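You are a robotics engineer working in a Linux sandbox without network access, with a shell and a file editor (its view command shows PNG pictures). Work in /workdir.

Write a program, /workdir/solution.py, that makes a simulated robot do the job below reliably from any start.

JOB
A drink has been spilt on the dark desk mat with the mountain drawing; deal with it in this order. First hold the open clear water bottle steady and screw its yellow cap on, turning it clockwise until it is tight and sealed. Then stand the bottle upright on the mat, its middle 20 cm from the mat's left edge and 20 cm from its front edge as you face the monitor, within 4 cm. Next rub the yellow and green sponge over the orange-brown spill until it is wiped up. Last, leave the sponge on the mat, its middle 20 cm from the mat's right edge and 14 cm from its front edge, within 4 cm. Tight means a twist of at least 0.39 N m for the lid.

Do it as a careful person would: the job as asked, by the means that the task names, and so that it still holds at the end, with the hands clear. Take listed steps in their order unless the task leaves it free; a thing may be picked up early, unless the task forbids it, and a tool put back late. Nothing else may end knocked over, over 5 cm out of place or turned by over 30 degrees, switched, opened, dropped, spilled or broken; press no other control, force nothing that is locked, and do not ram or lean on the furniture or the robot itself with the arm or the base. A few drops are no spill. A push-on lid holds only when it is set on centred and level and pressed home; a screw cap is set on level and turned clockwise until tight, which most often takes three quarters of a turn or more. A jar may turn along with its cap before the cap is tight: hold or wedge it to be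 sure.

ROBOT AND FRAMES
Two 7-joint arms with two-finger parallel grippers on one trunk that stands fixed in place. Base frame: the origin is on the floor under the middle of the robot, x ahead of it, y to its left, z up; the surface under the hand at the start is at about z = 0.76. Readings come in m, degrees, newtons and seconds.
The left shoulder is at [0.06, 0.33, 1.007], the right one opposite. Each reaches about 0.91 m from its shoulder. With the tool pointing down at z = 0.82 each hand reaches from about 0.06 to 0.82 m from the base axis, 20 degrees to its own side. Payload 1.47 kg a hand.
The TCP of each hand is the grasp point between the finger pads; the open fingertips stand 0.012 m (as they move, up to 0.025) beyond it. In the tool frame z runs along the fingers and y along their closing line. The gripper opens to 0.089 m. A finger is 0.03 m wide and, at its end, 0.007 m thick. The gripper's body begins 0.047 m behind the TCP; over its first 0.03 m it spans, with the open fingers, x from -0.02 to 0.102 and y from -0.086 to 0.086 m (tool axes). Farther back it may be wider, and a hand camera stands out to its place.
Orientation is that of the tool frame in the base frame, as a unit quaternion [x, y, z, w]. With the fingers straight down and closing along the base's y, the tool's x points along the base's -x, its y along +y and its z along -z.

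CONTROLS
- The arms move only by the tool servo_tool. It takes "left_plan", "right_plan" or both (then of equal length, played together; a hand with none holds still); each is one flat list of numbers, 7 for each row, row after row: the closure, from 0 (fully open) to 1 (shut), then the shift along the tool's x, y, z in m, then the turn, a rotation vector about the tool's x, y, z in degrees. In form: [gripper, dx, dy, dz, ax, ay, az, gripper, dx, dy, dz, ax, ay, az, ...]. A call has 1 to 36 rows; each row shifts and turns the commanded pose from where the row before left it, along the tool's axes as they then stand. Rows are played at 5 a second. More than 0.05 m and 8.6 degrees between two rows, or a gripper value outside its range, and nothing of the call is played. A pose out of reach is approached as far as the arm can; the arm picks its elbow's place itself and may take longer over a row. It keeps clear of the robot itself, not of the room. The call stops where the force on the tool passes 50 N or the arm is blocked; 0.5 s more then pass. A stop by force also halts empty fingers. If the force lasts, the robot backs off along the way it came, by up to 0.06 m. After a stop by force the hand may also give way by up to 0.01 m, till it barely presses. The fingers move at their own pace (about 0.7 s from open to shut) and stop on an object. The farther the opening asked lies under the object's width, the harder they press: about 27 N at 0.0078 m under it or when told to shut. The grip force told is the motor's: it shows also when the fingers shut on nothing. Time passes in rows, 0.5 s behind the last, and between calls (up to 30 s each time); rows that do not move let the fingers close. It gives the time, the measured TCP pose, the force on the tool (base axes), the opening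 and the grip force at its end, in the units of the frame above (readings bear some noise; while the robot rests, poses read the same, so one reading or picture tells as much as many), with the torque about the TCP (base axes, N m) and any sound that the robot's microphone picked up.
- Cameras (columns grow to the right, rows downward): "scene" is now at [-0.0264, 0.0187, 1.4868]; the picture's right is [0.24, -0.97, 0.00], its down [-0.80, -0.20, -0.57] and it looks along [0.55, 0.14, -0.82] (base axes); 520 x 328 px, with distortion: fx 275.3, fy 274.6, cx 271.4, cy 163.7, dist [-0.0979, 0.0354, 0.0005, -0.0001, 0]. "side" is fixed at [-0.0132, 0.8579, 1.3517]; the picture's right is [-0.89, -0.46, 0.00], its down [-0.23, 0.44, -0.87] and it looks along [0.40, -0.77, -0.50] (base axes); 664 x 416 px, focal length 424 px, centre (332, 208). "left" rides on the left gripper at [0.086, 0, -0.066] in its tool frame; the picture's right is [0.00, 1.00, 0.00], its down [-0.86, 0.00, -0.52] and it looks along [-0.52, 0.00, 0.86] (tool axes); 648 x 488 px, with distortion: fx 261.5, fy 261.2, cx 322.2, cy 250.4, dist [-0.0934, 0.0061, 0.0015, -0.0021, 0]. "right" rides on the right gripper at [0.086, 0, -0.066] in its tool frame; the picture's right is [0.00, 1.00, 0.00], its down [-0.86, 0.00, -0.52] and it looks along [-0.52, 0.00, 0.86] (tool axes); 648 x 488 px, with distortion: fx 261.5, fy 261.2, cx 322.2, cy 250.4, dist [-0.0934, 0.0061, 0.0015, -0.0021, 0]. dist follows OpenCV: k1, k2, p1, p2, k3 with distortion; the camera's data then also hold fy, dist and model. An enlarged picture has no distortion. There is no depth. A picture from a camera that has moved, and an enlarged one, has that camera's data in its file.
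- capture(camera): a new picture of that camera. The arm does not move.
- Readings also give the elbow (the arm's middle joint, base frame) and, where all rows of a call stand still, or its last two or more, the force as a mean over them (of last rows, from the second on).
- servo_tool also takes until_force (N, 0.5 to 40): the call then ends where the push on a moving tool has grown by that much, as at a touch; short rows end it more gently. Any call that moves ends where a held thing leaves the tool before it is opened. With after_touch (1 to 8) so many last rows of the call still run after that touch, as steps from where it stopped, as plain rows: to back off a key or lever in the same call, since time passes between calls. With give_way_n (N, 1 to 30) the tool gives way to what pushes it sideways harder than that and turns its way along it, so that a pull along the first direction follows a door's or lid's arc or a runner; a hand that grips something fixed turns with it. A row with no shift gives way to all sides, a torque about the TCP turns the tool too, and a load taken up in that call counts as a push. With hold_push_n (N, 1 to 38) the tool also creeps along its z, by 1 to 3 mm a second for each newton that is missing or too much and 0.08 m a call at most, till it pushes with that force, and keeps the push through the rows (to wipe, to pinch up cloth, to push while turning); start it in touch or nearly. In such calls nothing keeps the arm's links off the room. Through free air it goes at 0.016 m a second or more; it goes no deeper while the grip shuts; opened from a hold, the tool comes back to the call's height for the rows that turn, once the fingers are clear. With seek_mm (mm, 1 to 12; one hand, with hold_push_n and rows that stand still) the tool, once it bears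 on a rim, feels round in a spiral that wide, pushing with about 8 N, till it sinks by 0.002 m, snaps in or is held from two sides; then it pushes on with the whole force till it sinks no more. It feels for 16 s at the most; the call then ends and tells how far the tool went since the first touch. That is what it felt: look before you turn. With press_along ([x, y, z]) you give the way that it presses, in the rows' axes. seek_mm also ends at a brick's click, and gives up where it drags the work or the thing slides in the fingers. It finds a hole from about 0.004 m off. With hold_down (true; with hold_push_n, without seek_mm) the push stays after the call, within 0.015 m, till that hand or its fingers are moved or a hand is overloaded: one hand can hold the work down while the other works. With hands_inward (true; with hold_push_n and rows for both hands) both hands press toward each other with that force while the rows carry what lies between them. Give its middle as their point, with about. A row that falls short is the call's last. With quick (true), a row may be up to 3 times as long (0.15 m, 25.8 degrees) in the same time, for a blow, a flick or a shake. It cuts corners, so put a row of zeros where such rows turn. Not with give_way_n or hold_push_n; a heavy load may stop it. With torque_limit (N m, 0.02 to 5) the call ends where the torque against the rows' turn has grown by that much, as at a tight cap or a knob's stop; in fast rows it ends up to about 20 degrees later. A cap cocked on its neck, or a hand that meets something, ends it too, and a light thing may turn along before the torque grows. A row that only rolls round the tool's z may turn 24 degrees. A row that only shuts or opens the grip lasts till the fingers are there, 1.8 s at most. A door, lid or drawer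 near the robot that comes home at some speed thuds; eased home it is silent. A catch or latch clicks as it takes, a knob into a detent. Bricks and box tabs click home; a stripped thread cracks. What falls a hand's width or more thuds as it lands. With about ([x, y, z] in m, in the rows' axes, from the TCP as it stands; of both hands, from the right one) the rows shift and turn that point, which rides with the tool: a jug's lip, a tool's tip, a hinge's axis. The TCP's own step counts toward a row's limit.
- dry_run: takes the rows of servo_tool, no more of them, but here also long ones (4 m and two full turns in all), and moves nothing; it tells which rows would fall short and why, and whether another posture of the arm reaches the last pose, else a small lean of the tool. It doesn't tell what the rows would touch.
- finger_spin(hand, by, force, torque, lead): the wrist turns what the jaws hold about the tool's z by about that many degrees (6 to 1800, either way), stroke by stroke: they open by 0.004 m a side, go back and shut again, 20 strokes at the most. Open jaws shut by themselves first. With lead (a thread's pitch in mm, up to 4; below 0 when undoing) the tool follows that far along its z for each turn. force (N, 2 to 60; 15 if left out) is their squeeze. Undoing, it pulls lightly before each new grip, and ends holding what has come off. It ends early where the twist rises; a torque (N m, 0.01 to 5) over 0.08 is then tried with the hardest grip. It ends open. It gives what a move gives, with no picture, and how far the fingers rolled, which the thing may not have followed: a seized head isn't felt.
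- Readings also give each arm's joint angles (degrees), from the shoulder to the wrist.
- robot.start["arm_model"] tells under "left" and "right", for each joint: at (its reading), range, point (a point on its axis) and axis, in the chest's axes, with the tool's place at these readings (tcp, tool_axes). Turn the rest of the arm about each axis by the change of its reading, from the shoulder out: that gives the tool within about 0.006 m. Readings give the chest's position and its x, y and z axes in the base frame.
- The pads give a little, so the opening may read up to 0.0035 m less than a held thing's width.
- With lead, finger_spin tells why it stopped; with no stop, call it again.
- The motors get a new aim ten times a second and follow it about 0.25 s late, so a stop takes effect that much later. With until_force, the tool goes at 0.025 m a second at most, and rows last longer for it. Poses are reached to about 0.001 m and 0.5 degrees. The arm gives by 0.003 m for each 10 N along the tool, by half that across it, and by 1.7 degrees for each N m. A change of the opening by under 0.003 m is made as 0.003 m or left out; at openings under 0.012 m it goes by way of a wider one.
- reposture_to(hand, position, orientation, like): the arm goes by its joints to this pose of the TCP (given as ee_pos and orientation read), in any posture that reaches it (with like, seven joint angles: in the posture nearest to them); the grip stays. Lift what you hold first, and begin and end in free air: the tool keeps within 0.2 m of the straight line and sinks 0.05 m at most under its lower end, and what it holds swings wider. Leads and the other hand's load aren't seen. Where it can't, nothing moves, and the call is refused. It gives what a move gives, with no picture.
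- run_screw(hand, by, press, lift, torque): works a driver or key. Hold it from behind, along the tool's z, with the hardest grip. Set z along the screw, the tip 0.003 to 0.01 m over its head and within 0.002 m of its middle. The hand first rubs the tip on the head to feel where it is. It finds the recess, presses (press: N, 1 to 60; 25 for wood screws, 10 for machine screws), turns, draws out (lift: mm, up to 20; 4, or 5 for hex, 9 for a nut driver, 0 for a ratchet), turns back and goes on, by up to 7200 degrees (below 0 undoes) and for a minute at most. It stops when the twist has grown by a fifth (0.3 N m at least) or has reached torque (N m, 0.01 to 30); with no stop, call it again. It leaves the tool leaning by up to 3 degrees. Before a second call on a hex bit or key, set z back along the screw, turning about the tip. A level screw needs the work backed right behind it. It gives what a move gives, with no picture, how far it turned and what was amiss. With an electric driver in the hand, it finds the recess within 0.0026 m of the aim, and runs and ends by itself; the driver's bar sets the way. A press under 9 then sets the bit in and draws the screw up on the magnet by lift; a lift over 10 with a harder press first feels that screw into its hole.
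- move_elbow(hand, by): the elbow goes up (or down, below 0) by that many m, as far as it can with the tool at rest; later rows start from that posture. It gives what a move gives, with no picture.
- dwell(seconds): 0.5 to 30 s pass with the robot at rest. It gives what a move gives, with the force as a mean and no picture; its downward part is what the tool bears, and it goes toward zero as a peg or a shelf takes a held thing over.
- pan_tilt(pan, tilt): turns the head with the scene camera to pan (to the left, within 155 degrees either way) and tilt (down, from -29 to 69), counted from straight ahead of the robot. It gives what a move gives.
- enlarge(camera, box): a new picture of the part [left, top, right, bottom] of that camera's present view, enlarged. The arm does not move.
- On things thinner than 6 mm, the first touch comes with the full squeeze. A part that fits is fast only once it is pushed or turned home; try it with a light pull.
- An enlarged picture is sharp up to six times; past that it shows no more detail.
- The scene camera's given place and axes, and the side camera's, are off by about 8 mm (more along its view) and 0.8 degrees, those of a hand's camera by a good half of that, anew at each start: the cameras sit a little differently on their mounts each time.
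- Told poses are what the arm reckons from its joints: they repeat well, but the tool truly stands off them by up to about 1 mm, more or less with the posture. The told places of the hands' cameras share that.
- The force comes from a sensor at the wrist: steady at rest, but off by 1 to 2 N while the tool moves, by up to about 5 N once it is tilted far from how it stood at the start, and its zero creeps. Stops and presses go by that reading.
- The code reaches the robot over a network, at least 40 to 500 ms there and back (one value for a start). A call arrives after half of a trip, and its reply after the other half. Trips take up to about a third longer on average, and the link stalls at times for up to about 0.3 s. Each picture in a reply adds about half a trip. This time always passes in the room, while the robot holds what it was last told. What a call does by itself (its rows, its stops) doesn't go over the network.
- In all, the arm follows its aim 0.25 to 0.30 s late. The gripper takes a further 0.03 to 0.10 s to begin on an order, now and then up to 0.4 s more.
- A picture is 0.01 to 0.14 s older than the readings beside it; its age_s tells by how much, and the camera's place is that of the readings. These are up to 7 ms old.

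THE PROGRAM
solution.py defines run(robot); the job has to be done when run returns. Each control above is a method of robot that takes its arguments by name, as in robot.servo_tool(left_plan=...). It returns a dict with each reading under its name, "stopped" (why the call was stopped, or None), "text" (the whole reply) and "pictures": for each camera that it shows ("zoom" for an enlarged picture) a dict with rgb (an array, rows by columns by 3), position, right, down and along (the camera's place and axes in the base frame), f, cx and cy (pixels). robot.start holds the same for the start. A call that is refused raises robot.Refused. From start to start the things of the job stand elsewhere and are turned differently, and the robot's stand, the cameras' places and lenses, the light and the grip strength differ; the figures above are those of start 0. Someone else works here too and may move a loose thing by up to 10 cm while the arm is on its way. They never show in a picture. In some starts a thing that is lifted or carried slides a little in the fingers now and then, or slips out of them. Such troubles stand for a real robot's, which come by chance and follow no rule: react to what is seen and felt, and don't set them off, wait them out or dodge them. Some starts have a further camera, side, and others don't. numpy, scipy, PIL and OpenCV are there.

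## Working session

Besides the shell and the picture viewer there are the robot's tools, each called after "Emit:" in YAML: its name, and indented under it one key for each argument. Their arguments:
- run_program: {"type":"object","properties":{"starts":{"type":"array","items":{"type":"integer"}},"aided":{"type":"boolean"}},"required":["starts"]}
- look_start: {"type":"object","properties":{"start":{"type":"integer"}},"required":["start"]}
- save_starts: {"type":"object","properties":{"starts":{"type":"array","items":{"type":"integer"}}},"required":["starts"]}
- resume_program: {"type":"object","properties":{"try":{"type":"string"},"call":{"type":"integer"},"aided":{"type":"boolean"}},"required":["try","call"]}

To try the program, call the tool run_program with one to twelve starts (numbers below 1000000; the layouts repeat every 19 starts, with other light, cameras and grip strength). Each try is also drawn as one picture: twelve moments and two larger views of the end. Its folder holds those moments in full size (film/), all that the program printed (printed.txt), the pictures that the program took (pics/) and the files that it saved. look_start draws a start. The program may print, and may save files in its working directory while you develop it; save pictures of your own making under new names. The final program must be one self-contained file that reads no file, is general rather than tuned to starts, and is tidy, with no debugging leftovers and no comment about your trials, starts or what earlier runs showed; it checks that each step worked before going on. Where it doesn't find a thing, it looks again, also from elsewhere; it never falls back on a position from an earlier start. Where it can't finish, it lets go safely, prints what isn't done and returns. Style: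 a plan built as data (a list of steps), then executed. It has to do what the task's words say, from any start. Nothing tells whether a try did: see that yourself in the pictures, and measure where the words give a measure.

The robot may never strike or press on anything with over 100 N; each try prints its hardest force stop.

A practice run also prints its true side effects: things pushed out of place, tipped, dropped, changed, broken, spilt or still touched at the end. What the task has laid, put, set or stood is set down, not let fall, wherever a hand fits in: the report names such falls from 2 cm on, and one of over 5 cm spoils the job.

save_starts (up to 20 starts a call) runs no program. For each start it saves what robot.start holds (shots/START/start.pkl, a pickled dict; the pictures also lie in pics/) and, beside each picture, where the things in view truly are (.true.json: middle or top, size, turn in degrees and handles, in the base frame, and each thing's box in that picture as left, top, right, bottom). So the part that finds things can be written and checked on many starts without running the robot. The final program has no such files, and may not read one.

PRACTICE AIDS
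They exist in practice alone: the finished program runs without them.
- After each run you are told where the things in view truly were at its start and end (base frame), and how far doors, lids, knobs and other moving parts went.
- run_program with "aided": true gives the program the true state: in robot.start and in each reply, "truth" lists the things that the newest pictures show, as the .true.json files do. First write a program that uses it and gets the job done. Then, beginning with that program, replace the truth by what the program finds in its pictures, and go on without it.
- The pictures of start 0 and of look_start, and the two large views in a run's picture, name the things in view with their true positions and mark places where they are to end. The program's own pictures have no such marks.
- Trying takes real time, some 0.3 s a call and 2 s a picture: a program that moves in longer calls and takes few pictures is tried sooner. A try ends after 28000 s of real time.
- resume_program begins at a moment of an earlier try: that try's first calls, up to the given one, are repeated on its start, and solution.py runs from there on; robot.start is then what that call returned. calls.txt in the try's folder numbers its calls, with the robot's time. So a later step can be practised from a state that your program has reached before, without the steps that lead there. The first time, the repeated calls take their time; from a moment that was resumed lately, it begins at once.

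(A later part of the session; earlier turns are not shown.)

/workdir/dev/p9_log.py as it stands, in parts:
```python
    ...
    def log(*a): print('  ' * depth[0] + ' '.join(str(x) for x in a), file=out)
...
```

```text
truly, at the start (base frame, m): water bottle middle [0.499, 0.054, 0.87], turned -71.0 degrees; desk mat top [0.37, 0.01, 0.763], turned -90.0 degrees; sponge middle [0.378, -0.181, 0.779]; amplifier volume knob middle [0.591, 0.282, 0.902], turned to 0.0 degrees (shut 0.0, open 270.0); lid middle [0.35, 0.15, 0.77], turned -90.0 degrees; headphone level knob middle [0.584, -0.216, 0.942], turned to 0.0 degrees (shut 0.0, open 270.0); monitor screen middle [0.689, 0.08, 1.184], turned to -0.0 degrees (shut 0.0, open 14.0); amplifier valve middle [0.67, 0.246, 0.966], turned -90.0 degrees; computer power button middle [0.589, -0.335, 0.979], slid to -0.0 (shut 0.0, open 0.002); input button middle [0.591, -0.216, 0.898], slid to -0.0 (shut 0.0, open 0.002); portable drive middle [0.682, 0.178, 0.895], turned -90.0 degrees; desk mat middle [0.41, -0.005, 0.762], turned -90.0 degrees; remote control middle [0.628, 0.194, 0.826], turned -90.0 degrees; valve amplifier middle [0.677, 0.308, 0.906], turned -90.0 degrees; headphone amplifier middle [0.67, -0.187, 0.94], turned -90.0 degrees; organiser tray middle [0.647, 0.194, 0.825], turned -90.0 degrees
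truly, at the end (base frame, m): water bottle middle [0.408, 0.245, 0.87], turned -52.0 degrees; desk mat top [0.37, 0.01, 0.763], turned -90.0 degrees; sponge middle [0.355, -0.256, 0.779]; lid middle [0.408, 0.245, 0.973], turned 28.0 degrees; headphone level knob middle [0.584, -0.216, 0.942], turned to 0.0 degrees (shut 0.0, open 270.0); amplifier volume knob middle [0.591, 0.282, 0.902], turned to 0.0 degrees (shut 0.0, open 270.0); monitor screen middle [0.689, 0.08, 1.184], turned to -0.0 degrees (shut 0.0, open 14.0); amplifier gain switch middle [0.593, 0.328, 0.899], turned to -0.0 degrees (shut 0.0, open 34.0); amplifier valve middle [0.67, 0.246, 0.966], turned -90.0 degrees; headphone amplifier middle [0.67, -0.187, 0.94], turned -90.0 degrees; audio converter middle [0.671, -0.183, 0.897], turned -90.0 degrees; watch puck middle [0.545, -0.276, 0.793], turned to 0.0 degrees (shut 0.0, open 88.0); valve amplifier middle [0.677, 0.308, 0.906], turned -90.0 degrees; mini computer middle [0.686, -0.397, 0.961], turned -91.0 degrees; portable drive middle [0.682, 0.178, 0.895], turned -90.0 degrees; remote control middle [0.628, 0.194, 0.826], turned -90.0 degrees
truly, parts that move: amplifier volume knob turns from 0 (shut) to 270 (open) degrees: 0 at the start, 0 to 0 on the way, 0 at the end; headphone level knob turns from 0 (shut) to 270 (open) degrees: 0 at the start, 0 to 0 on the way, 0 at the end; monitor screen turns from 0 (shut) to 14 (open) degrees: -0 at the start, -0 to -0 on the way, -0 at the end; computer power button slides from 0 (shut) to 2 (open) mm: -0 at the start, -0 to -0 on the way, -0 at the end; input button slides from 0 (shut) to 2 (open) mm: -0 at the start, -0 to -0 on the way, -0 at the end; monitor turntable turns from 0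 (shut) to 6 (open) degrees: 0 at the start, 0 to 0 on the way, 0 at the end; watch puck turns from 0 (shut) to 88 (open) degrees: 0 at the start, 0 to 0 on the way, 0 at the end; amplifier gain switch turns from 0 (shut) to 34 (open) degrees: -0 at the start, -0 to -0 on the way, -0 at the end
Done: check that all has stayed in place.

start 17: the program ran to its end; ended at 450 s after 254 calls; force stops 0; side effects: none; picture: runs/016_start17/film.png
truly, at the start (base frame, m): water bottle middle [0.465, 0.046, 0.87], turned 87.0 degrees; desk mat top [0.37, 0.01, 0.763], turned -90.0 degrees; sponge middle [0.294, -0.25, 0.779]; headphone level knob middle [0.584, -0.216, 0.942], turned to 0.0 degrees (shut 0.0, open 270.0); computer power button middle [0.589, -0.335, 0.979], slid to -0.0 (shut 0.0, open 0.002); amplifier volume knob middle [0.591, 0.282, 0.902], turned to 0.0 degrees (shut 0.0, open 270.0); monitor screen middle [0.689, 0.08, 1.184], turned to -0.0 degrees (shut 0.0, open 14.0); lid middle [0.35, 0.15, 0.77], turned -90.0 degrees; input button middle [0.591, -0.216, 0.898], slid to -0.0 (shut 0.0, open 0.002); amplifier valve middle [0.67, 0.246, 0.966], turned -90.0 degrees; monitor power button middle [0.691, -0.246, 1.046], slid to -0.0 (shut 0.0, open 0.002); headphone amplifier middle [0.67, -0.187, 0.94], turned -90.0 degrees; desk mat middle [0.41, -0.005, 0.762], turned -90.0 degrees; portable drive middle [0.682, 0.178, 0.895], turned -90.0 degrees; remote control middle [0.628, 0.194, 0.826], turned -90.0 degrees; audio converter middle [0.671, -0.183, 0.897], turned -90.0 degrees
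truly, at the end (base frame, m): water bottle middle [0.411, 0.246, 0.87], turned 99.0 degrees; desk mat top [0.37, 0.01, 0.763], turned -90.0 degrees; sponge middle [0.35, -0.249, 0.779]; lid middle [0.411, 0.246, 0.973], turned 23.0 degrees; computer power button middle [0.589, -0.335, 0.979], slid to -0.0 (shut 0.0, open 0.002); headphone level knob middle [0.584, -0.216, 0.942], turned to 0.0 degrees (shut 0.0, open 270.0); headphone gain switch middle [0.585, -0.187, 0.94], turned to -0.0 degrees (shut 0.0, open 34.0); headphone amplifier power switch middle [0.585, -0.167, 0.94], turned to -0.0 degrees (shut 0.0, open 34.0); amplifier volume knob middle [0.591, 0.282, 0.902], turned to 0.0 degrees (shut 0.0, open 270.0); monitor power button middle [0.691, -0.246, 1.046], slid to -0.0 (shut 0.0, open 0.002); input button middle [0.591, -0.216, 0.898], slid to -0.0 (shut 0.0, open 0.002); monitor screen middle [0.689, 0.08, 1.184], turned to -0.0 degrees (shut 0.0, open 14.0); amplifier gain switch middle [0.593, 0.328, 0.899], turned to -0.0 degrees (shut 0.0, open 34.0); amplifier valve middle [0.67, 0.246, 0.966], turned -90.0 degrees; headphone amplifier middle [0.67, -0.187, 0.94], turned -90.0 degrees; audio converter middle [0.671, -0.183, 0.897], turned -90.0 degrees
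truly, parts that move: headphone level knob turns from 0 (shut) to 270 (open) degrees: 0 at the start, 0 to 0 on the way, 0 at the end; computer power button slides from 0 (shut) to 2 (open) mm: -0 at the start, -0 to -0 on the way, -0 at the end; amplifier volume knob turns from 0 (shut) to 270 (open) degrees: 0 at the start, 0 to 0 on the way, 0 at the end; monitor screen turns from 0 (shut) to 14 (open) degrees: -0 at the start, -0 to -0 on the way, -0 at the end; input button slides from 0 (shut) to 2 (open) mm: -0 at the start, -0 to -0 on the way, -0 at the end; monitor power button slides from 0 (shut) to 2 (open) mm: -0 at the start, -0 to -0 on the way, -0 at the end; watch puck turns from 0 (shut) to 88 (open) degrees: 0 at the start, 0 to 0 on the way, 0 at the end; amplifier gain switch turns from 0 (shut) to 34 (open) degrees: -0 at the start, -0 to -0 on the way, -0 at the end
Could not screw the cap tight: injected.
Could not screw the cap tight: the cap does not run down its thread and get tight.
Could not stand the bottle at its place: injected.
Could not wipe up the spill: injected.
Done: check that all has stayed in place.

start 1: the program ran to its end; ended at 391 s after 229 calls; force stops 0; side effects: none; picture: runs/016_start1/film.png
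truly, at the start (base frame, m): water bottle middle [0.508, 0.071, 0.87], turned 53.0 degrees; desk mat top [0.37, -0.04, 0.763], turned -90.0 degrees; sponge middle [0.348, -0.234, 0.779]; headphone level knob middle [0.584, -0.266, 0.942], turned to 0.0 degrees (shut 0.0, open 270.0); monitor screen middle [0.689, 0.03, 1.184], turned to -0.0 degrees (shut 0.0, open 14.0); headphone amplifier middle [0.67, -0.237, 0.94], turned -90.0 degrees; desk mat middle [0.41, -0.055, 0.762], turned -90.0 degrees; amplifier volume knob middle [0.591, 0.232, 0.902], turned to 0.0 degrees (shut 0.0, open 270.0); amplifier valve middle [0.67, 0.196, 0.966], turned -90.0 degrees; audio converter middle [0.671, -0.233, 0.897], turned -90.0 degrees; watch puck middle [0.545, -0.326, 0.793], turned to 0.0 degrees (shut 0.0, open 88.0); remote control middle [0.628, -0.104, 0.826], turned -90.0 degrees; organiser tray middle [0.646, -0.096, 0.825], turned -90.0 degrees; lid middle [0.35, 0.1, 0.77], turned -90.0 degrees
truly, at the end (base frame, m): water bottle middle [0.418, 0.201, 0.87], turned 67.0 degrees; desk mat top [0.37, -0.04, 0.763], turned -90.0 degrees; sponge middle [0.357, -0.292, 0.779]; lid middle [0.418, 0.201, 0.973], turned 22.0 degrees; headphone level knob middle [0.584, -0.266, 0.942], turned to 0.0 degrees (shut 0.0, open 270.0); headphone gain switch middle [0.585, -0.237, 0.94], turned to -0.0 degrees (shut 0.0, open 34.0); headphone amplifier power switch middle [0.585, -0.217, 0.94], turned to -0.0 degrees (shut 0.0, open 34.0); amplifier volume knob middle [0.591, 0.232, 0.902], turned to 0.0 degrees (shut 0.0, open 270.0); input button middle [0.591, -0.266, 0.898], slid to -0.0 (shut 0.0, open 0.002); amplifier gain switch middle [0.593, 0.278, 0.899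], turned to -0.0 degrees (shut 0.0, open 34.0); amplifier power switch middle [0.593, 0.3, 0.899], turned to -0.0 degrees (shut 0.0, open 34.0); amplifier valve middle [0.67, 0.196, 0.966], turned -90.0 degrees; headphone amplifier middle [0.67, -0.237, 0.94], turned -90.0 degrees; monitor screen middle [0.689, 0.03, 1.184], turned to -0.0 degrees (shut 0.0, open 14.0); audio converter middle [0.671, -0.233, 0.897], turned -90.0 degrees; valve amplifier middle [0.677, 0.258, 0.906], turned -90.0 degrees
truly, parts that move: headphone level knob turns from 0 (shut) to 270 (open) degrees: 0 at the start, 0 to 0 on the way, 0 at the end; monitor screen turns from 0 (shut) to 14 (open) degrees: -0 at the start, -0 to -0 on the way, -0 at the end; amplifier volume knob turns from 0 (shut) to 270 (open) degrees: 0 at the start, 0 to 0 on the way, 0 at the end; watch puck turns from 0 (shut) to 88 (open) degrees: 0 at the start, 0 to 0 on the way, 0 at the end; amplifier gain switch turns from 0 (shut) to 34 (open) degrees: -0 at the start, -0 to -0 on the way, -0 at the end; amplifier power switch turns from 0 (shut) to 34 (open) degrees: -0 at the start, -0 to -0 on the way, -0 at the end; headphone gain switch turns from 0 (shut) to 34 (open) degrees: -0 at the start, -0 to -0 on the way, -0 at the end; headphone amplifier power switch turns from 0 (shut) to 34 (open) degrees: -0 at the start, -0 to -0 on the way, -0 at the end
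Done: check that all has stayed in place.

start 18: the program ran to its end; ended at 349 s after 213 calls; force stops 0; side effects: none; picture: runs/016_start18/film.png
truly, at the start (base frame, m): water bottle middle [0.47, 0.158, 0.87], turned -6.0 degrees; desk mat top [0.42, 0.01, 0.763], turned -90.0 degrees; sponge middle [0.435, -0.185, 0.779]; headphone level knob middle [0.634, -0.216, 0.942], turned to 0.0 degrees (shut 0.0, open 270.0); monitor screen middle [0.739, 0.08, 1.184], turned to -0.0 degrees (shut 0.0, open 14.0); computer power button middle [0.639, -0.335, 0.979], slid to -0.0 (shut 0.0, open 0.002); desk mat middle [0.46, -0.005, 0.762], turned -90.0 degrees; headphone amplifier middle [0.72, -0.187, 0.94], turned -90.0 degrees; audio converter middle [0.721, -0.183, 0.897], turned -90.0 degrees; amplifier volume knob middle [0.641, 0.282, 0.902], turned to 0.0 degrees (shut 0.0, open 270.0); remote control middle [0.678, -0.054, 0.826], turned -90.0 degrees; lid middle [0.4, 0.15, 0.77], turned -90.0 degrees
truly, at the end (base frame, m): water bottle middle [0.463, 0.253, 0.87], turned 1.0 degrees; desk mat top [0.42, 0.01, 0.763], turned -90.0 degrees; sponge middle [0.407, -0.244, 0.779]; lid middle [0.463, 0.253, 0.973], turned 28.0 degrees; headphone level knob middle [0.634, -0.216, 0.942], turned to 0.0 degrees (shut 0.0, open 270.0); headphone gain switch middle [0.635, -0.187, 0.94], turned to -0.0 degrees (shut 0.0, open 34.0); headphone amplifier power switch middle [0.635, -0.167, 0.94], turned to -0.0 degrees (shut 0.0, open 34.0); amplifier volume knob middle [0.641, 0.282, 0.902], turned to 0.0 degrees (shut 0.0, open 270.0); input button middle [0.641, -0.216, 0.898], slid to -0.0 (shut 0.0, open 0.002);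 amplifier gain switch middle [0.643, 0.328, 0.899], turned to -0.0 degrees (shut 0.0, open 34.0); amplifier power switch middle [0.643, 0.35, 0.899], turned to -0.0 degrees (shut 0.0, open 34.0); monitor screen middle [0.739, 0.08, 1.184], turned to -0.0 degrees (shut 0.0, open 14.0); amplifier valve middle [0.72, 0.246, 0.966], turned -90.0 degrees; headphone amplifier middle [0.72, -0.187, 0.94], turned -90.0 degrees; watch puck middle [0.595, -0.276, 0.793], turned to 0.0 degrees (shut 0.0, open 88.0)
truly, parts that move: headphone level knob turns from 0 (shut) to 270 (open) degrees: 0 at the start, 0 to 0 on the way, 0 at the end; monitor screen turns from 0 (shut) to 14 (open) degrees: -0 at the start, -0 to -0 on the way, -0 at the end; computer power button slides from 0 (shut) to 2 (open) mm: -0 at the start, -0 to -0 on the way, -0 at the end; amplifier volume knob turns from 0 (shut) to 270 (open) degrees: 0 at the start, 0 to 0 on the way, 0 at the end; watch puck turns from 0 (shut) to 88 (open) degrees: 0 at the start, 0 to 0 on the way, 0 at the end; amplifier gain switch turns from 0 (shut) to 34 (open) degrees: -0 at the start, -0 to -0 on the way, -0 at the end; amplifier power switch turns from 0 (shut) to 34 (open) degrees: -0 at the start, -0 to -0 on the way, -0 at the end; headphone gain switch turns from 0 (shut) to 34 (open) degrees: -0 at the start, -0 to -0 on the way, -0 at the end
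Done: check that all has stayed in place.

start 7: the program ran to its end; ended at 378 s after 192 calls; force stops 0; side effects: none; picture: runs/016_start7/film.png
truly, at the start (base frame, m): water bottle middle [0.474, 0.146, 0.87], turned 12.0 degrees; desk mat top [0.42, 0.01, 0.763], turned -90.0 degrees; sponge middle [0.403, -0.173, 0.779]; headphone level knob middle [0.634, -0.216, 0.942], turned to 0.0 degrees (shut 0.0, open 270.0); lid middle [0.4, 0.15, 0.77], turned -90.0 degrees; amplifier volume knob middle [0.641, 0.282, 0.902], turned to 0.0 degrees (shut 0.0, open 270.0); computer power button middle [0.639, -0.335, 0.979], slid to -0.0 (shut 0.0, open 0.002); monitor screen middle [0.739, 0.08, 1.184], turned to -0.0 degrees (shut 0.0, open 14.0); amplifier valve middle [0.72, 0.246, 0.966], turned -90.0 degrees; headphone amplifier middle [0.72, -0.186, 0.94], turned -90.0 degrees; desk mat middle [0.461, -0.004, 0.762], turned -90.0 degrees; audio converter middle [0.721, -0.183, 0.897], turned -90.0 degrees
truly, at the end (base frame, m): water bottle middle [0.458, 0.241, 0.87], turned 18.0 degrees; desk mat top [0.42, 0.01, 0.763], turned -90.0 degrees; sponge middle [0.391, -0.254, 0.779]; lid middle [0.458, 0.241, 0.973], turned 21.0 degrees; headphone level knob middle [0.634, -0.216, 0.942], turned to 0.0 degrees (shut 0.0, open 270.0); headphone gain switch middle [0.635, -0.187, 0.94], turned to -0.0 degrees (shut 0.0, open 34.0); headphone amplifier power switch middle [0.635, -0.167, 0.94], turned to -0.0 degrees (shut 0.0, open 34.0); amplifier volume knob middle [0.641, 0.282, 0.902], turned to 0.0 degrees (shut 0.0, open 270.0); input button middle [0.642, -0.216, 0.898], slid to -0.0 (shut 0.0, open 0.002);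 amplifier gain switch middle [0.643, 0.328, 0.899], turned to -0.0 degrees (shut 0.0, open 34.0); monitor screen middle [0.739, 0.08, 1.184], turned to -0.0 degrees (shut 0.0, open 14.0); amplifier valve middle [0.72, 0.246, 0.966], turned -90.0 degrees; headphone amplifier middle [0.72, -0.186, 0.94], turned -90.0 degrees; watch puck middle [0.595, -0.276, 0.793], turned to 0.0 degrees (shut 0.0, open 88.0); audio converter middle [0.721, -0.183, 0.897], turned -90.0 degrees
truly, parts that move: headphone level knob turns from 0 (shut) to 270 (open) degrees: 0 at the start, 0 to 0 on the way, 0 at the end; amplifier volume knob turns from 0 (shut) to 270 (open) degrees: 0 at the start, 0 to 0 on the way, 0 at the end; computer power button slides from 0 (shut) to 2 (open) mm: -0 at the start, -0 to -0 on the way, -0 at the end; monitor screen turns from 0 (shut) to 14 (open) degrees: -0 at the start, -0 to -0 on the way, -0 at the end; watch puck turns from 0 (shut) to 88 (open) degrees: 0 at the start, 0 to 0 on the way, 0 at the end; amplifier gain switch turns from 0 (shut) to 34 (open) degrees: -0 at the start, -0 to -0 on the way, -0 at the end; headphone gain switch turns from 0 (shut) to 34 (open) degrees: -0 at the start, -0 to -0 on the way, -0 at the end; headphone amplifier power switch turns from 0 (shut) to 34 (open) degrees: -0 at the start, -0 to -0 on the way, -0 at the end
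Done: check that all has stayed in place.
```

```bash
cd /workdir; L=runs/016_start15/log.txt; grep -n "<spo" $L | sed -E 's/^([0-9]+): *(#[0-9]+).*(<spo[^>]*>).*/\1 \2 \3/' | head -20; n=$(grep -n "> wipe_spill" $L | head -1 | cut -d: -f1); sed -n "$n,$((n+60))p" $L | cut -c1-260
```

```text
3 #1 <spo ([0.477,-0.086,0.779],None,0.795)>
380 #179 <spo ([0.478,-0.087,0.781],None,0.799)>
383 #181 <spo ([0.476,-0.086,0.779],None,0.795)>
402 #191 <spo ([0.478,-0.087,0.781],None,0.8)>
405 #193 <spo ([0.476,-0.086,0.779],None,0.795)>
424 #203 <spo ([0.477,-0.087,0.781],None,0.8)>
427 #205 <spo ([0.476,-0.086,0.779],None,0.795)>
446 #215 <spo ([0.477,-0.087,0.78],None,0.798)>
449 #217 <spo ([0.476,-0.086,0.779],None,0.795)>
468 #227 <spo ([0.477,-0.087,0.781],None,0.799)>
469 #228 <spo ([0.477,-0.087,0.781],None,0.8)>
471 #229 <spo ([0.476,-0.086,0.779],None,0.795)>
490 #239 <spo ([0.477,-0.087,0.781],None,0.8)>
493 #241 <spo ([0.475,-0.086,0.779],None,0.795)>
512 #251 <spo ([0.477,-0.087,0.781],None,0.8)>
521 #253 <spo ([0.475,-0.086,0.779],None,0.795)>
547 #266 <spo ([0.476,-0.087,0.78],None,0.799)>
550 #268 <spo ([0.475,-0.086,0.779],None,0.795)>
569 #278 <spo ([0.476,-0.087,0.78],None,0.797)>
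570 #279 <spo ([0.476,-0.087,0.78],None,0.798)>
> wipe_spill
  > turn_to_sponge
    #168 repos  R t=279.8 p=[0.3701,-0.18,1.1026] F=[0.6,-0.2,0.4] Tz=-0.01 w=0.0888/0.1 q=[18,-26,6,119,2,86,148]
  #169 captu {'camera': 'right'}
  = see_spill (1054, array([ 0.3489, -0.0178]))
  > take_sponge
    > search
      #170 captu {'camera': 'right'}
      = see_sponge Box(middle=array([ 0.4728, -0.0796]), yaw=55.304840087890625, long=0.09771438598632813, short=0.0682103271484375)
    = search Box(middle=array([ 0.4728, -0.0796]), yaw=55.304840087890625, long=0.09771438598632813, short=0.0682103271484375)
    #171 servo  R t=281.9 p=[0.37,-0.1802,1.1027] F=[0.4,-0.2,0.4] Tz=-0.02 w=0.0797/0.2 q=[18,-26,6,119,2,86,148]
    > shelf_gap
    = shelf_gap 0.042083863665565296
    #172 servo  R t=284.0 p=[0.4723,-0.0788,1.0128] F=[0.5,0.0,0.1] Tz=0.0 w=0.0797/0.0 q=[20,1,12,108,0,71,156]
    > pinch_sponge
      #173 servo {'until_force': 3} R t=288.5 p=[0.4725,-0.0793,0.9227] F=[0.8,0.0,0.1] Tz=-0.02 w=0.0797/0.1 q=[20,5,12,118,-2,57,157]
      #174 captu {'camera': 'right'}
      = see_sponge Box(middle=array([ 0.4719, -0.079 ]), yaw=55.304840087890625, long=0.09410938262939453, short=0.06536428070068359)
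      #175 servo {'until_force': 3} R t=292.4 p=[0.4725,-0.0791,0.8557] F=[0.7,-0.2,0.4] Tz=0.0 w=0.0797/0.0 q=[20,11,12,123,-3,46,158]
      #176 captu {'camera': 'right'}
      = see_sponge Box(middle=array([ 0.4709, -0.0798]), yaw=55.61965560913086, long=0.09375924682617187, short=0.06404818725585938)
      #177 servo {'until_force': 3} R t=294.8 p=[0.4709,-0.0808,0.83] F=[0.6,0.1,0.7] Tz=-0.01 w=0.0797/0.0 q=[20,14,11,125,-4,42,158]
      #178 captu {'camera': 'right'}
      = see_sponge Box(middle=array([ 0.47  , -0.0813]), yaw=55.00798416137695, long=0.09363820648193359, short=0.06267123794555664)
      #179 servo {'until_force': 3} R t=297.4 p=[0.4718,-0.0806,0.7999] F=[1.3,-0.9,2.5] Tz=0.0 w=0.0805/0.7 q=[22,17,10,126,-6,37,161] !! stopped in row 9 (right hand): TOUCH <spo ([0.478,-0.087,0.781],None,0.799)>
      #180 captu {'camera': 'right'}
      = see_sponge Box(middle=array([ 0.4716, -0.0804]), yaw=54.90418243408203, long=0.09848152923583985, short=0.061463886260986325)
    #181 servo  R t=300.2 p=[0.4718,-0.0809,1.013] F=[0.7,-0.2,-0.1] Tz=-0.02 w=0.0797/0.1 q=[20,1,11,108,0,71,156] <spo ([0.476,-0.086,0.779],None,0.795)>
    > search
      #182 captu {'camera': 'right'}
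      = see_sponge Box(middle=array([ 0.4725, -0.0785]), yaw=54.46232223510742, long=0.09485807800292968, short=0.06695864868164063)
    = search Box(middle=array([ 0.4725, -0.0785]), yaw=54.46232223510742, long=0.09485807800292968, short=0.06695864868164063)
    #183 servo  R t=301.9 p=[0.4718,-0.0808,1.0127] F=[0.6,-0.2,-0.1] Tz=-0.02 w=0.0797/0.0 q=[20,1,11,108,0,71,156]
    > shelf_gap
    = shelf_gap 0.04285880060853564
    #184 servo  R t=303.0 p=[0.473,-0.0788,1.0127] F=[0.6,-0.3,0.4] Tz=-0.02 w=0.0797/0.0 q=[20,1,11,108,0,70,157]
    > pinch_sponge
      #185 servo {'until_force': 3} R t=307.5 p=[0.4727,-0.0785,0.9229] F=[0.9,0.0,0.3] Tz=-0.01 w=0.0797/0.1 q=[20,6,11,118,-1,57,158]
      #186 captu {'camera': 'right'}
      = see_sponge Box(middle=array([ 0.4713, -0.0791]), yaw=54.46240234375, long=0.09433493041992187, short=0.06538932800292968)
      #187 servo {'until_force': 3} R t=311.5 p=[0.4708,-0.0794,0.8546] F=[0.7,0.0,0.4] Tz=-0.01 w=0.0797/0.0 q=[21,11,11,124,-3,46,159]
      #188 captu {'camera': 'right'}
      = see_sponge Box(middle=array([ 0.4706, -0.0802]), yaw=54.46232223510742, long=0.09398624420166016, short=0.06381996536254883)
      #189 servo {'until_force': 3} R t=313.7 p=[0.4708,-0.0804,0.8294] F=[0.2,0.3,0.5] Tz=-0.02 w=0.0797/0.0 q=[21,13,10,125,-4,42,159]
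      #190 captu {'camera': 'right'}
      = see_sponge Box(middle=array([ 0.4695, -0.081 ]), yaw=54.46235275268555, long=0.09328872680664063, short=0.06277372741699219)
      #191 servo {'until_force': 3} R t=316.4 p=[0.4711,-0.0811,0.7998] F=[1.1,-0.3,2.7] Tz=-0.02 w=0.0805/1.5 q=[22,17,9,126,-5,38,161] !! stopped in row 9 (right hand): TOUCH <spo ([0.478,-0.087,0.781],None,0.8)>
      #192 captu {'camera': 'right'}
      = see_sponge Box(middle=array([ 0.4722, -0.0799]), yaw=54.05788803100586, long=0.09943028259277344, short=0.06263349151611328)
    #193 servo  R t=319.2 p=[0.4719,-0.0814,1.0122] F=[0.5,-0.1,0.5] Tz=-0.01 w=0.0797/0.0 q=[21,1,10,108,0,71,157] <spo ([0.476,-0.086,0.779],None,0.795)>
    > search
      #194 captu {'camera': 'right'}
      = see_sponge Box(middle=array([ 0.4723, -0.0781]), yaw=53.746158599853516, long=0.09507514190673828, short=0.06701225280761719)
    = search Box(middle=array([ 0.4723, -0.0781]), yaw=53.746158599853516, long=0.09507514190673828, short=0.06701225280761719)
    #195 servo  R t=320.8 p=[0.4718,-0.0814,1.0118] F=[0.5,-0.1,0.5] Tz=-0.02 w=0.0797/0.0 q=[21,1,10,108,0,71,157]
    > shelf_gap
    = shelf_gap 0.04343706878417902
    #196 servo  R t=321.9 p=[0.4722,-0.0782,1.0131] F=[0.4,0.0,0.3] Tz=-0.01 w=0.0797/0.0 q=[21,1,11,108,0,71,158]
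    > pinch_sponge
      #197 servo {'until_force': 3} R t=326.8 p=[0.4719,-0.0785,0.9237] F=[0.6,0.4,0.6] Tz=0.0 w=0.0797/0.0 q=[21,5,11,118,-1,57,158]
      #198 captu {'camera': 'right'}
```

View /workdir/runs/016_start15/film.png

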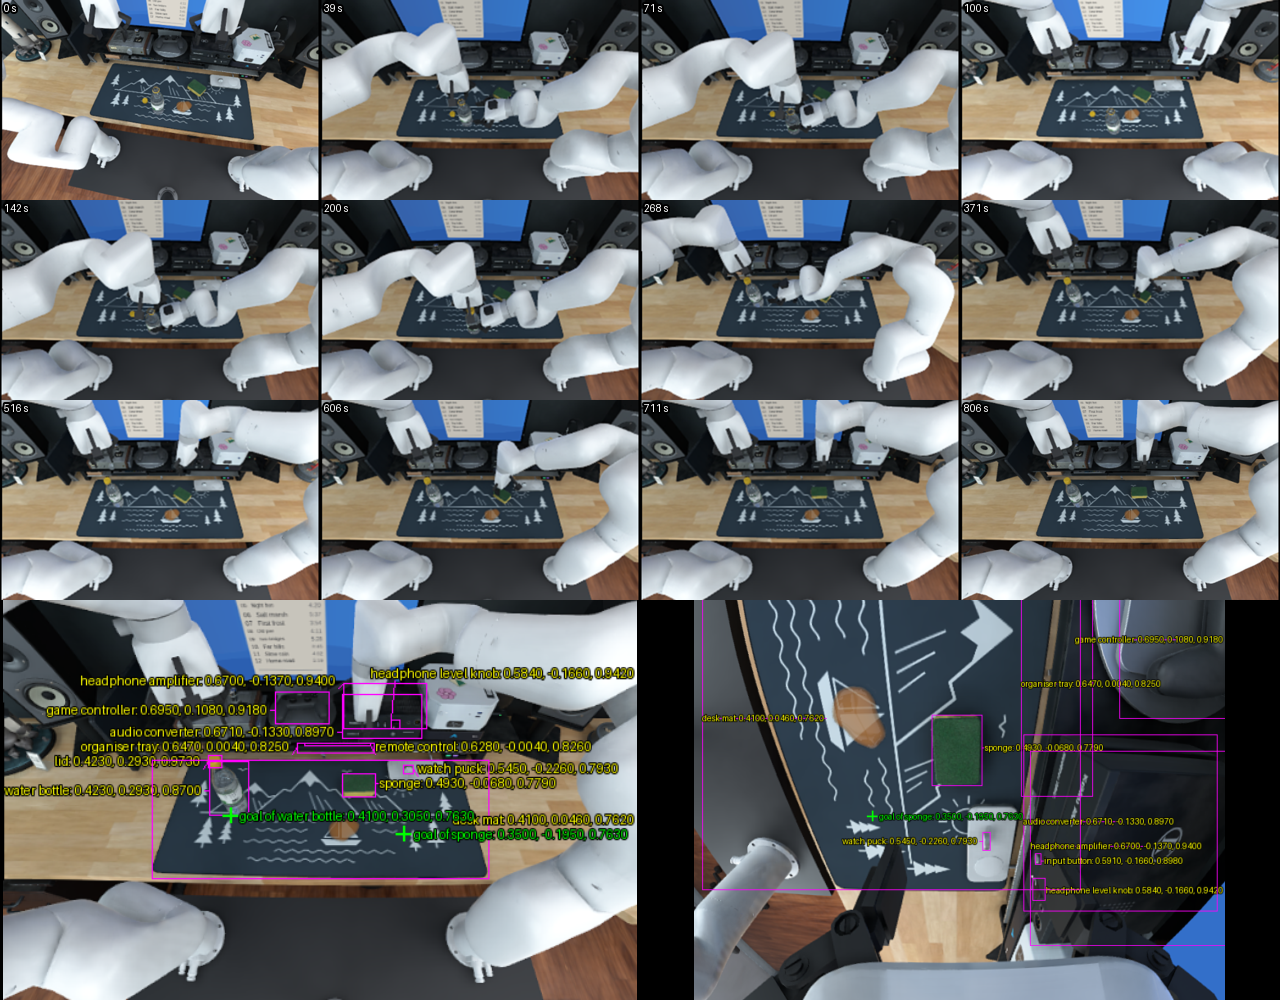

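```bash
cd /workdir; cat > dev/camerr.py <<'E'
import sys,re,glob,numpy as np
seen=set()
for d in sys.argv[1:]:
    try: L=open(d+'/log.txt').read()
    except: continue
    s=d.split('start')[-1]
    n=[np.array(x.split(),float) for x in re.findall(r'= sight_neck \[(.*?)\]',L)[:2]]
    o=f'{d[5:]}'
    if len(n)==2: o+=' L %.1f'%(np.linalg.norm(n[0]-n[1])/2**.5*1000)
    i=L.find('> pinch_sponge', max(L.find('ARRANGED'),0))
    t=re.findall(r'<spo \(\[(.*?)\]',L[:i])
    b=re.findall(r'see_sponge Box\(middle=array\(\[(.*?)\]\), yaw=(.*?),',L[i:])[:3]
    if t and len(b)==3 and i>0:
        t=np.array(t[-1].split(','),float)[:2]; y=np.radians((float(b[2][1])+105)%180-105); e=np.array(b[2][0].split(','),float)-t
        o+=' R %.1f %.1f'%(1000*(e@[np.cos(y),np.sin(y)]),1000*(e@[-np.sin(y),np.cos(y)]))
    print(o,end=' | ')
E
python3 dev/camerr.py runs/008_* runs/009_* runs/010_* runs/014_* runs/016_*
```

```text
008_start10 L 3.6 | 008_start15 L 4.4 | 008_start3 L 6.3 | 008_start4 L 7.4 | 009_start11 L 4.5 | 009_start12 L 1.9 | 009_start13 L 4.0 | 009_start14 L 5.2 | 009_start16 L 1.4 | 009_start2 L 3.3 | 009_start29 L 4.9 | 009_start34 L 2.8 | 009_start5 L 1.0 | 009_start6 L 0.9 | 009_start8 L 2.0 | 009_start9 L 4.0 | 010_start29 L 4.1 | 010_start55 L 5.4 | 010_start56 L 1.6 | 010_start57 L 3.5 | 010_start58 L 1.6 | 010_start59 L 7.8 | 010_start60 L 3.1 | 010_start61 L 3.1 | 010_start64 L 3.6 | 010_start66 L 0.7 | 010_start67 L 2.6 | 010_start72 L 5.2 | 014_start100 L 9.2 | 014_start101 L 1.5 | 014_start102 L 4.2 | 014_start103 L 2.8 | 014_start104 L 6.1 | 014_start105 L 6.5 | 014_start112 L 7.2 | 014_start113 L 7.4 | 014_start114 L 4.3 | 014_start115 L 5.6 | 014_start116 L 5.4 | 014_start117 L 4.3 | 016_start0 L 3.8 R 6.0 -1.5 | 016_start1 L 5.5 R 4.0 2.9 | 016_start11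 L 4.0 R 1.3 0.4 | 016_start15 L 4.2 R -0.2 8.4 | 016_start16 L 1.6 R -6.9 3.3 | 016_start17 L 3.3 R 5.3 -1.2 | 016_start18 L 2.5 R 0.4 6.0 | 016_start3 L 6.5 R -2.4 4.0 | 016_start5 L 0.9 R 4.3 0.5 | 016_start7 L 3.1 R 7.4 -1.5 | 016_start8 L 1.7 R -1.8 -3.2 | 016_start9 L 4.0 R 1.0 4.9 | 
```

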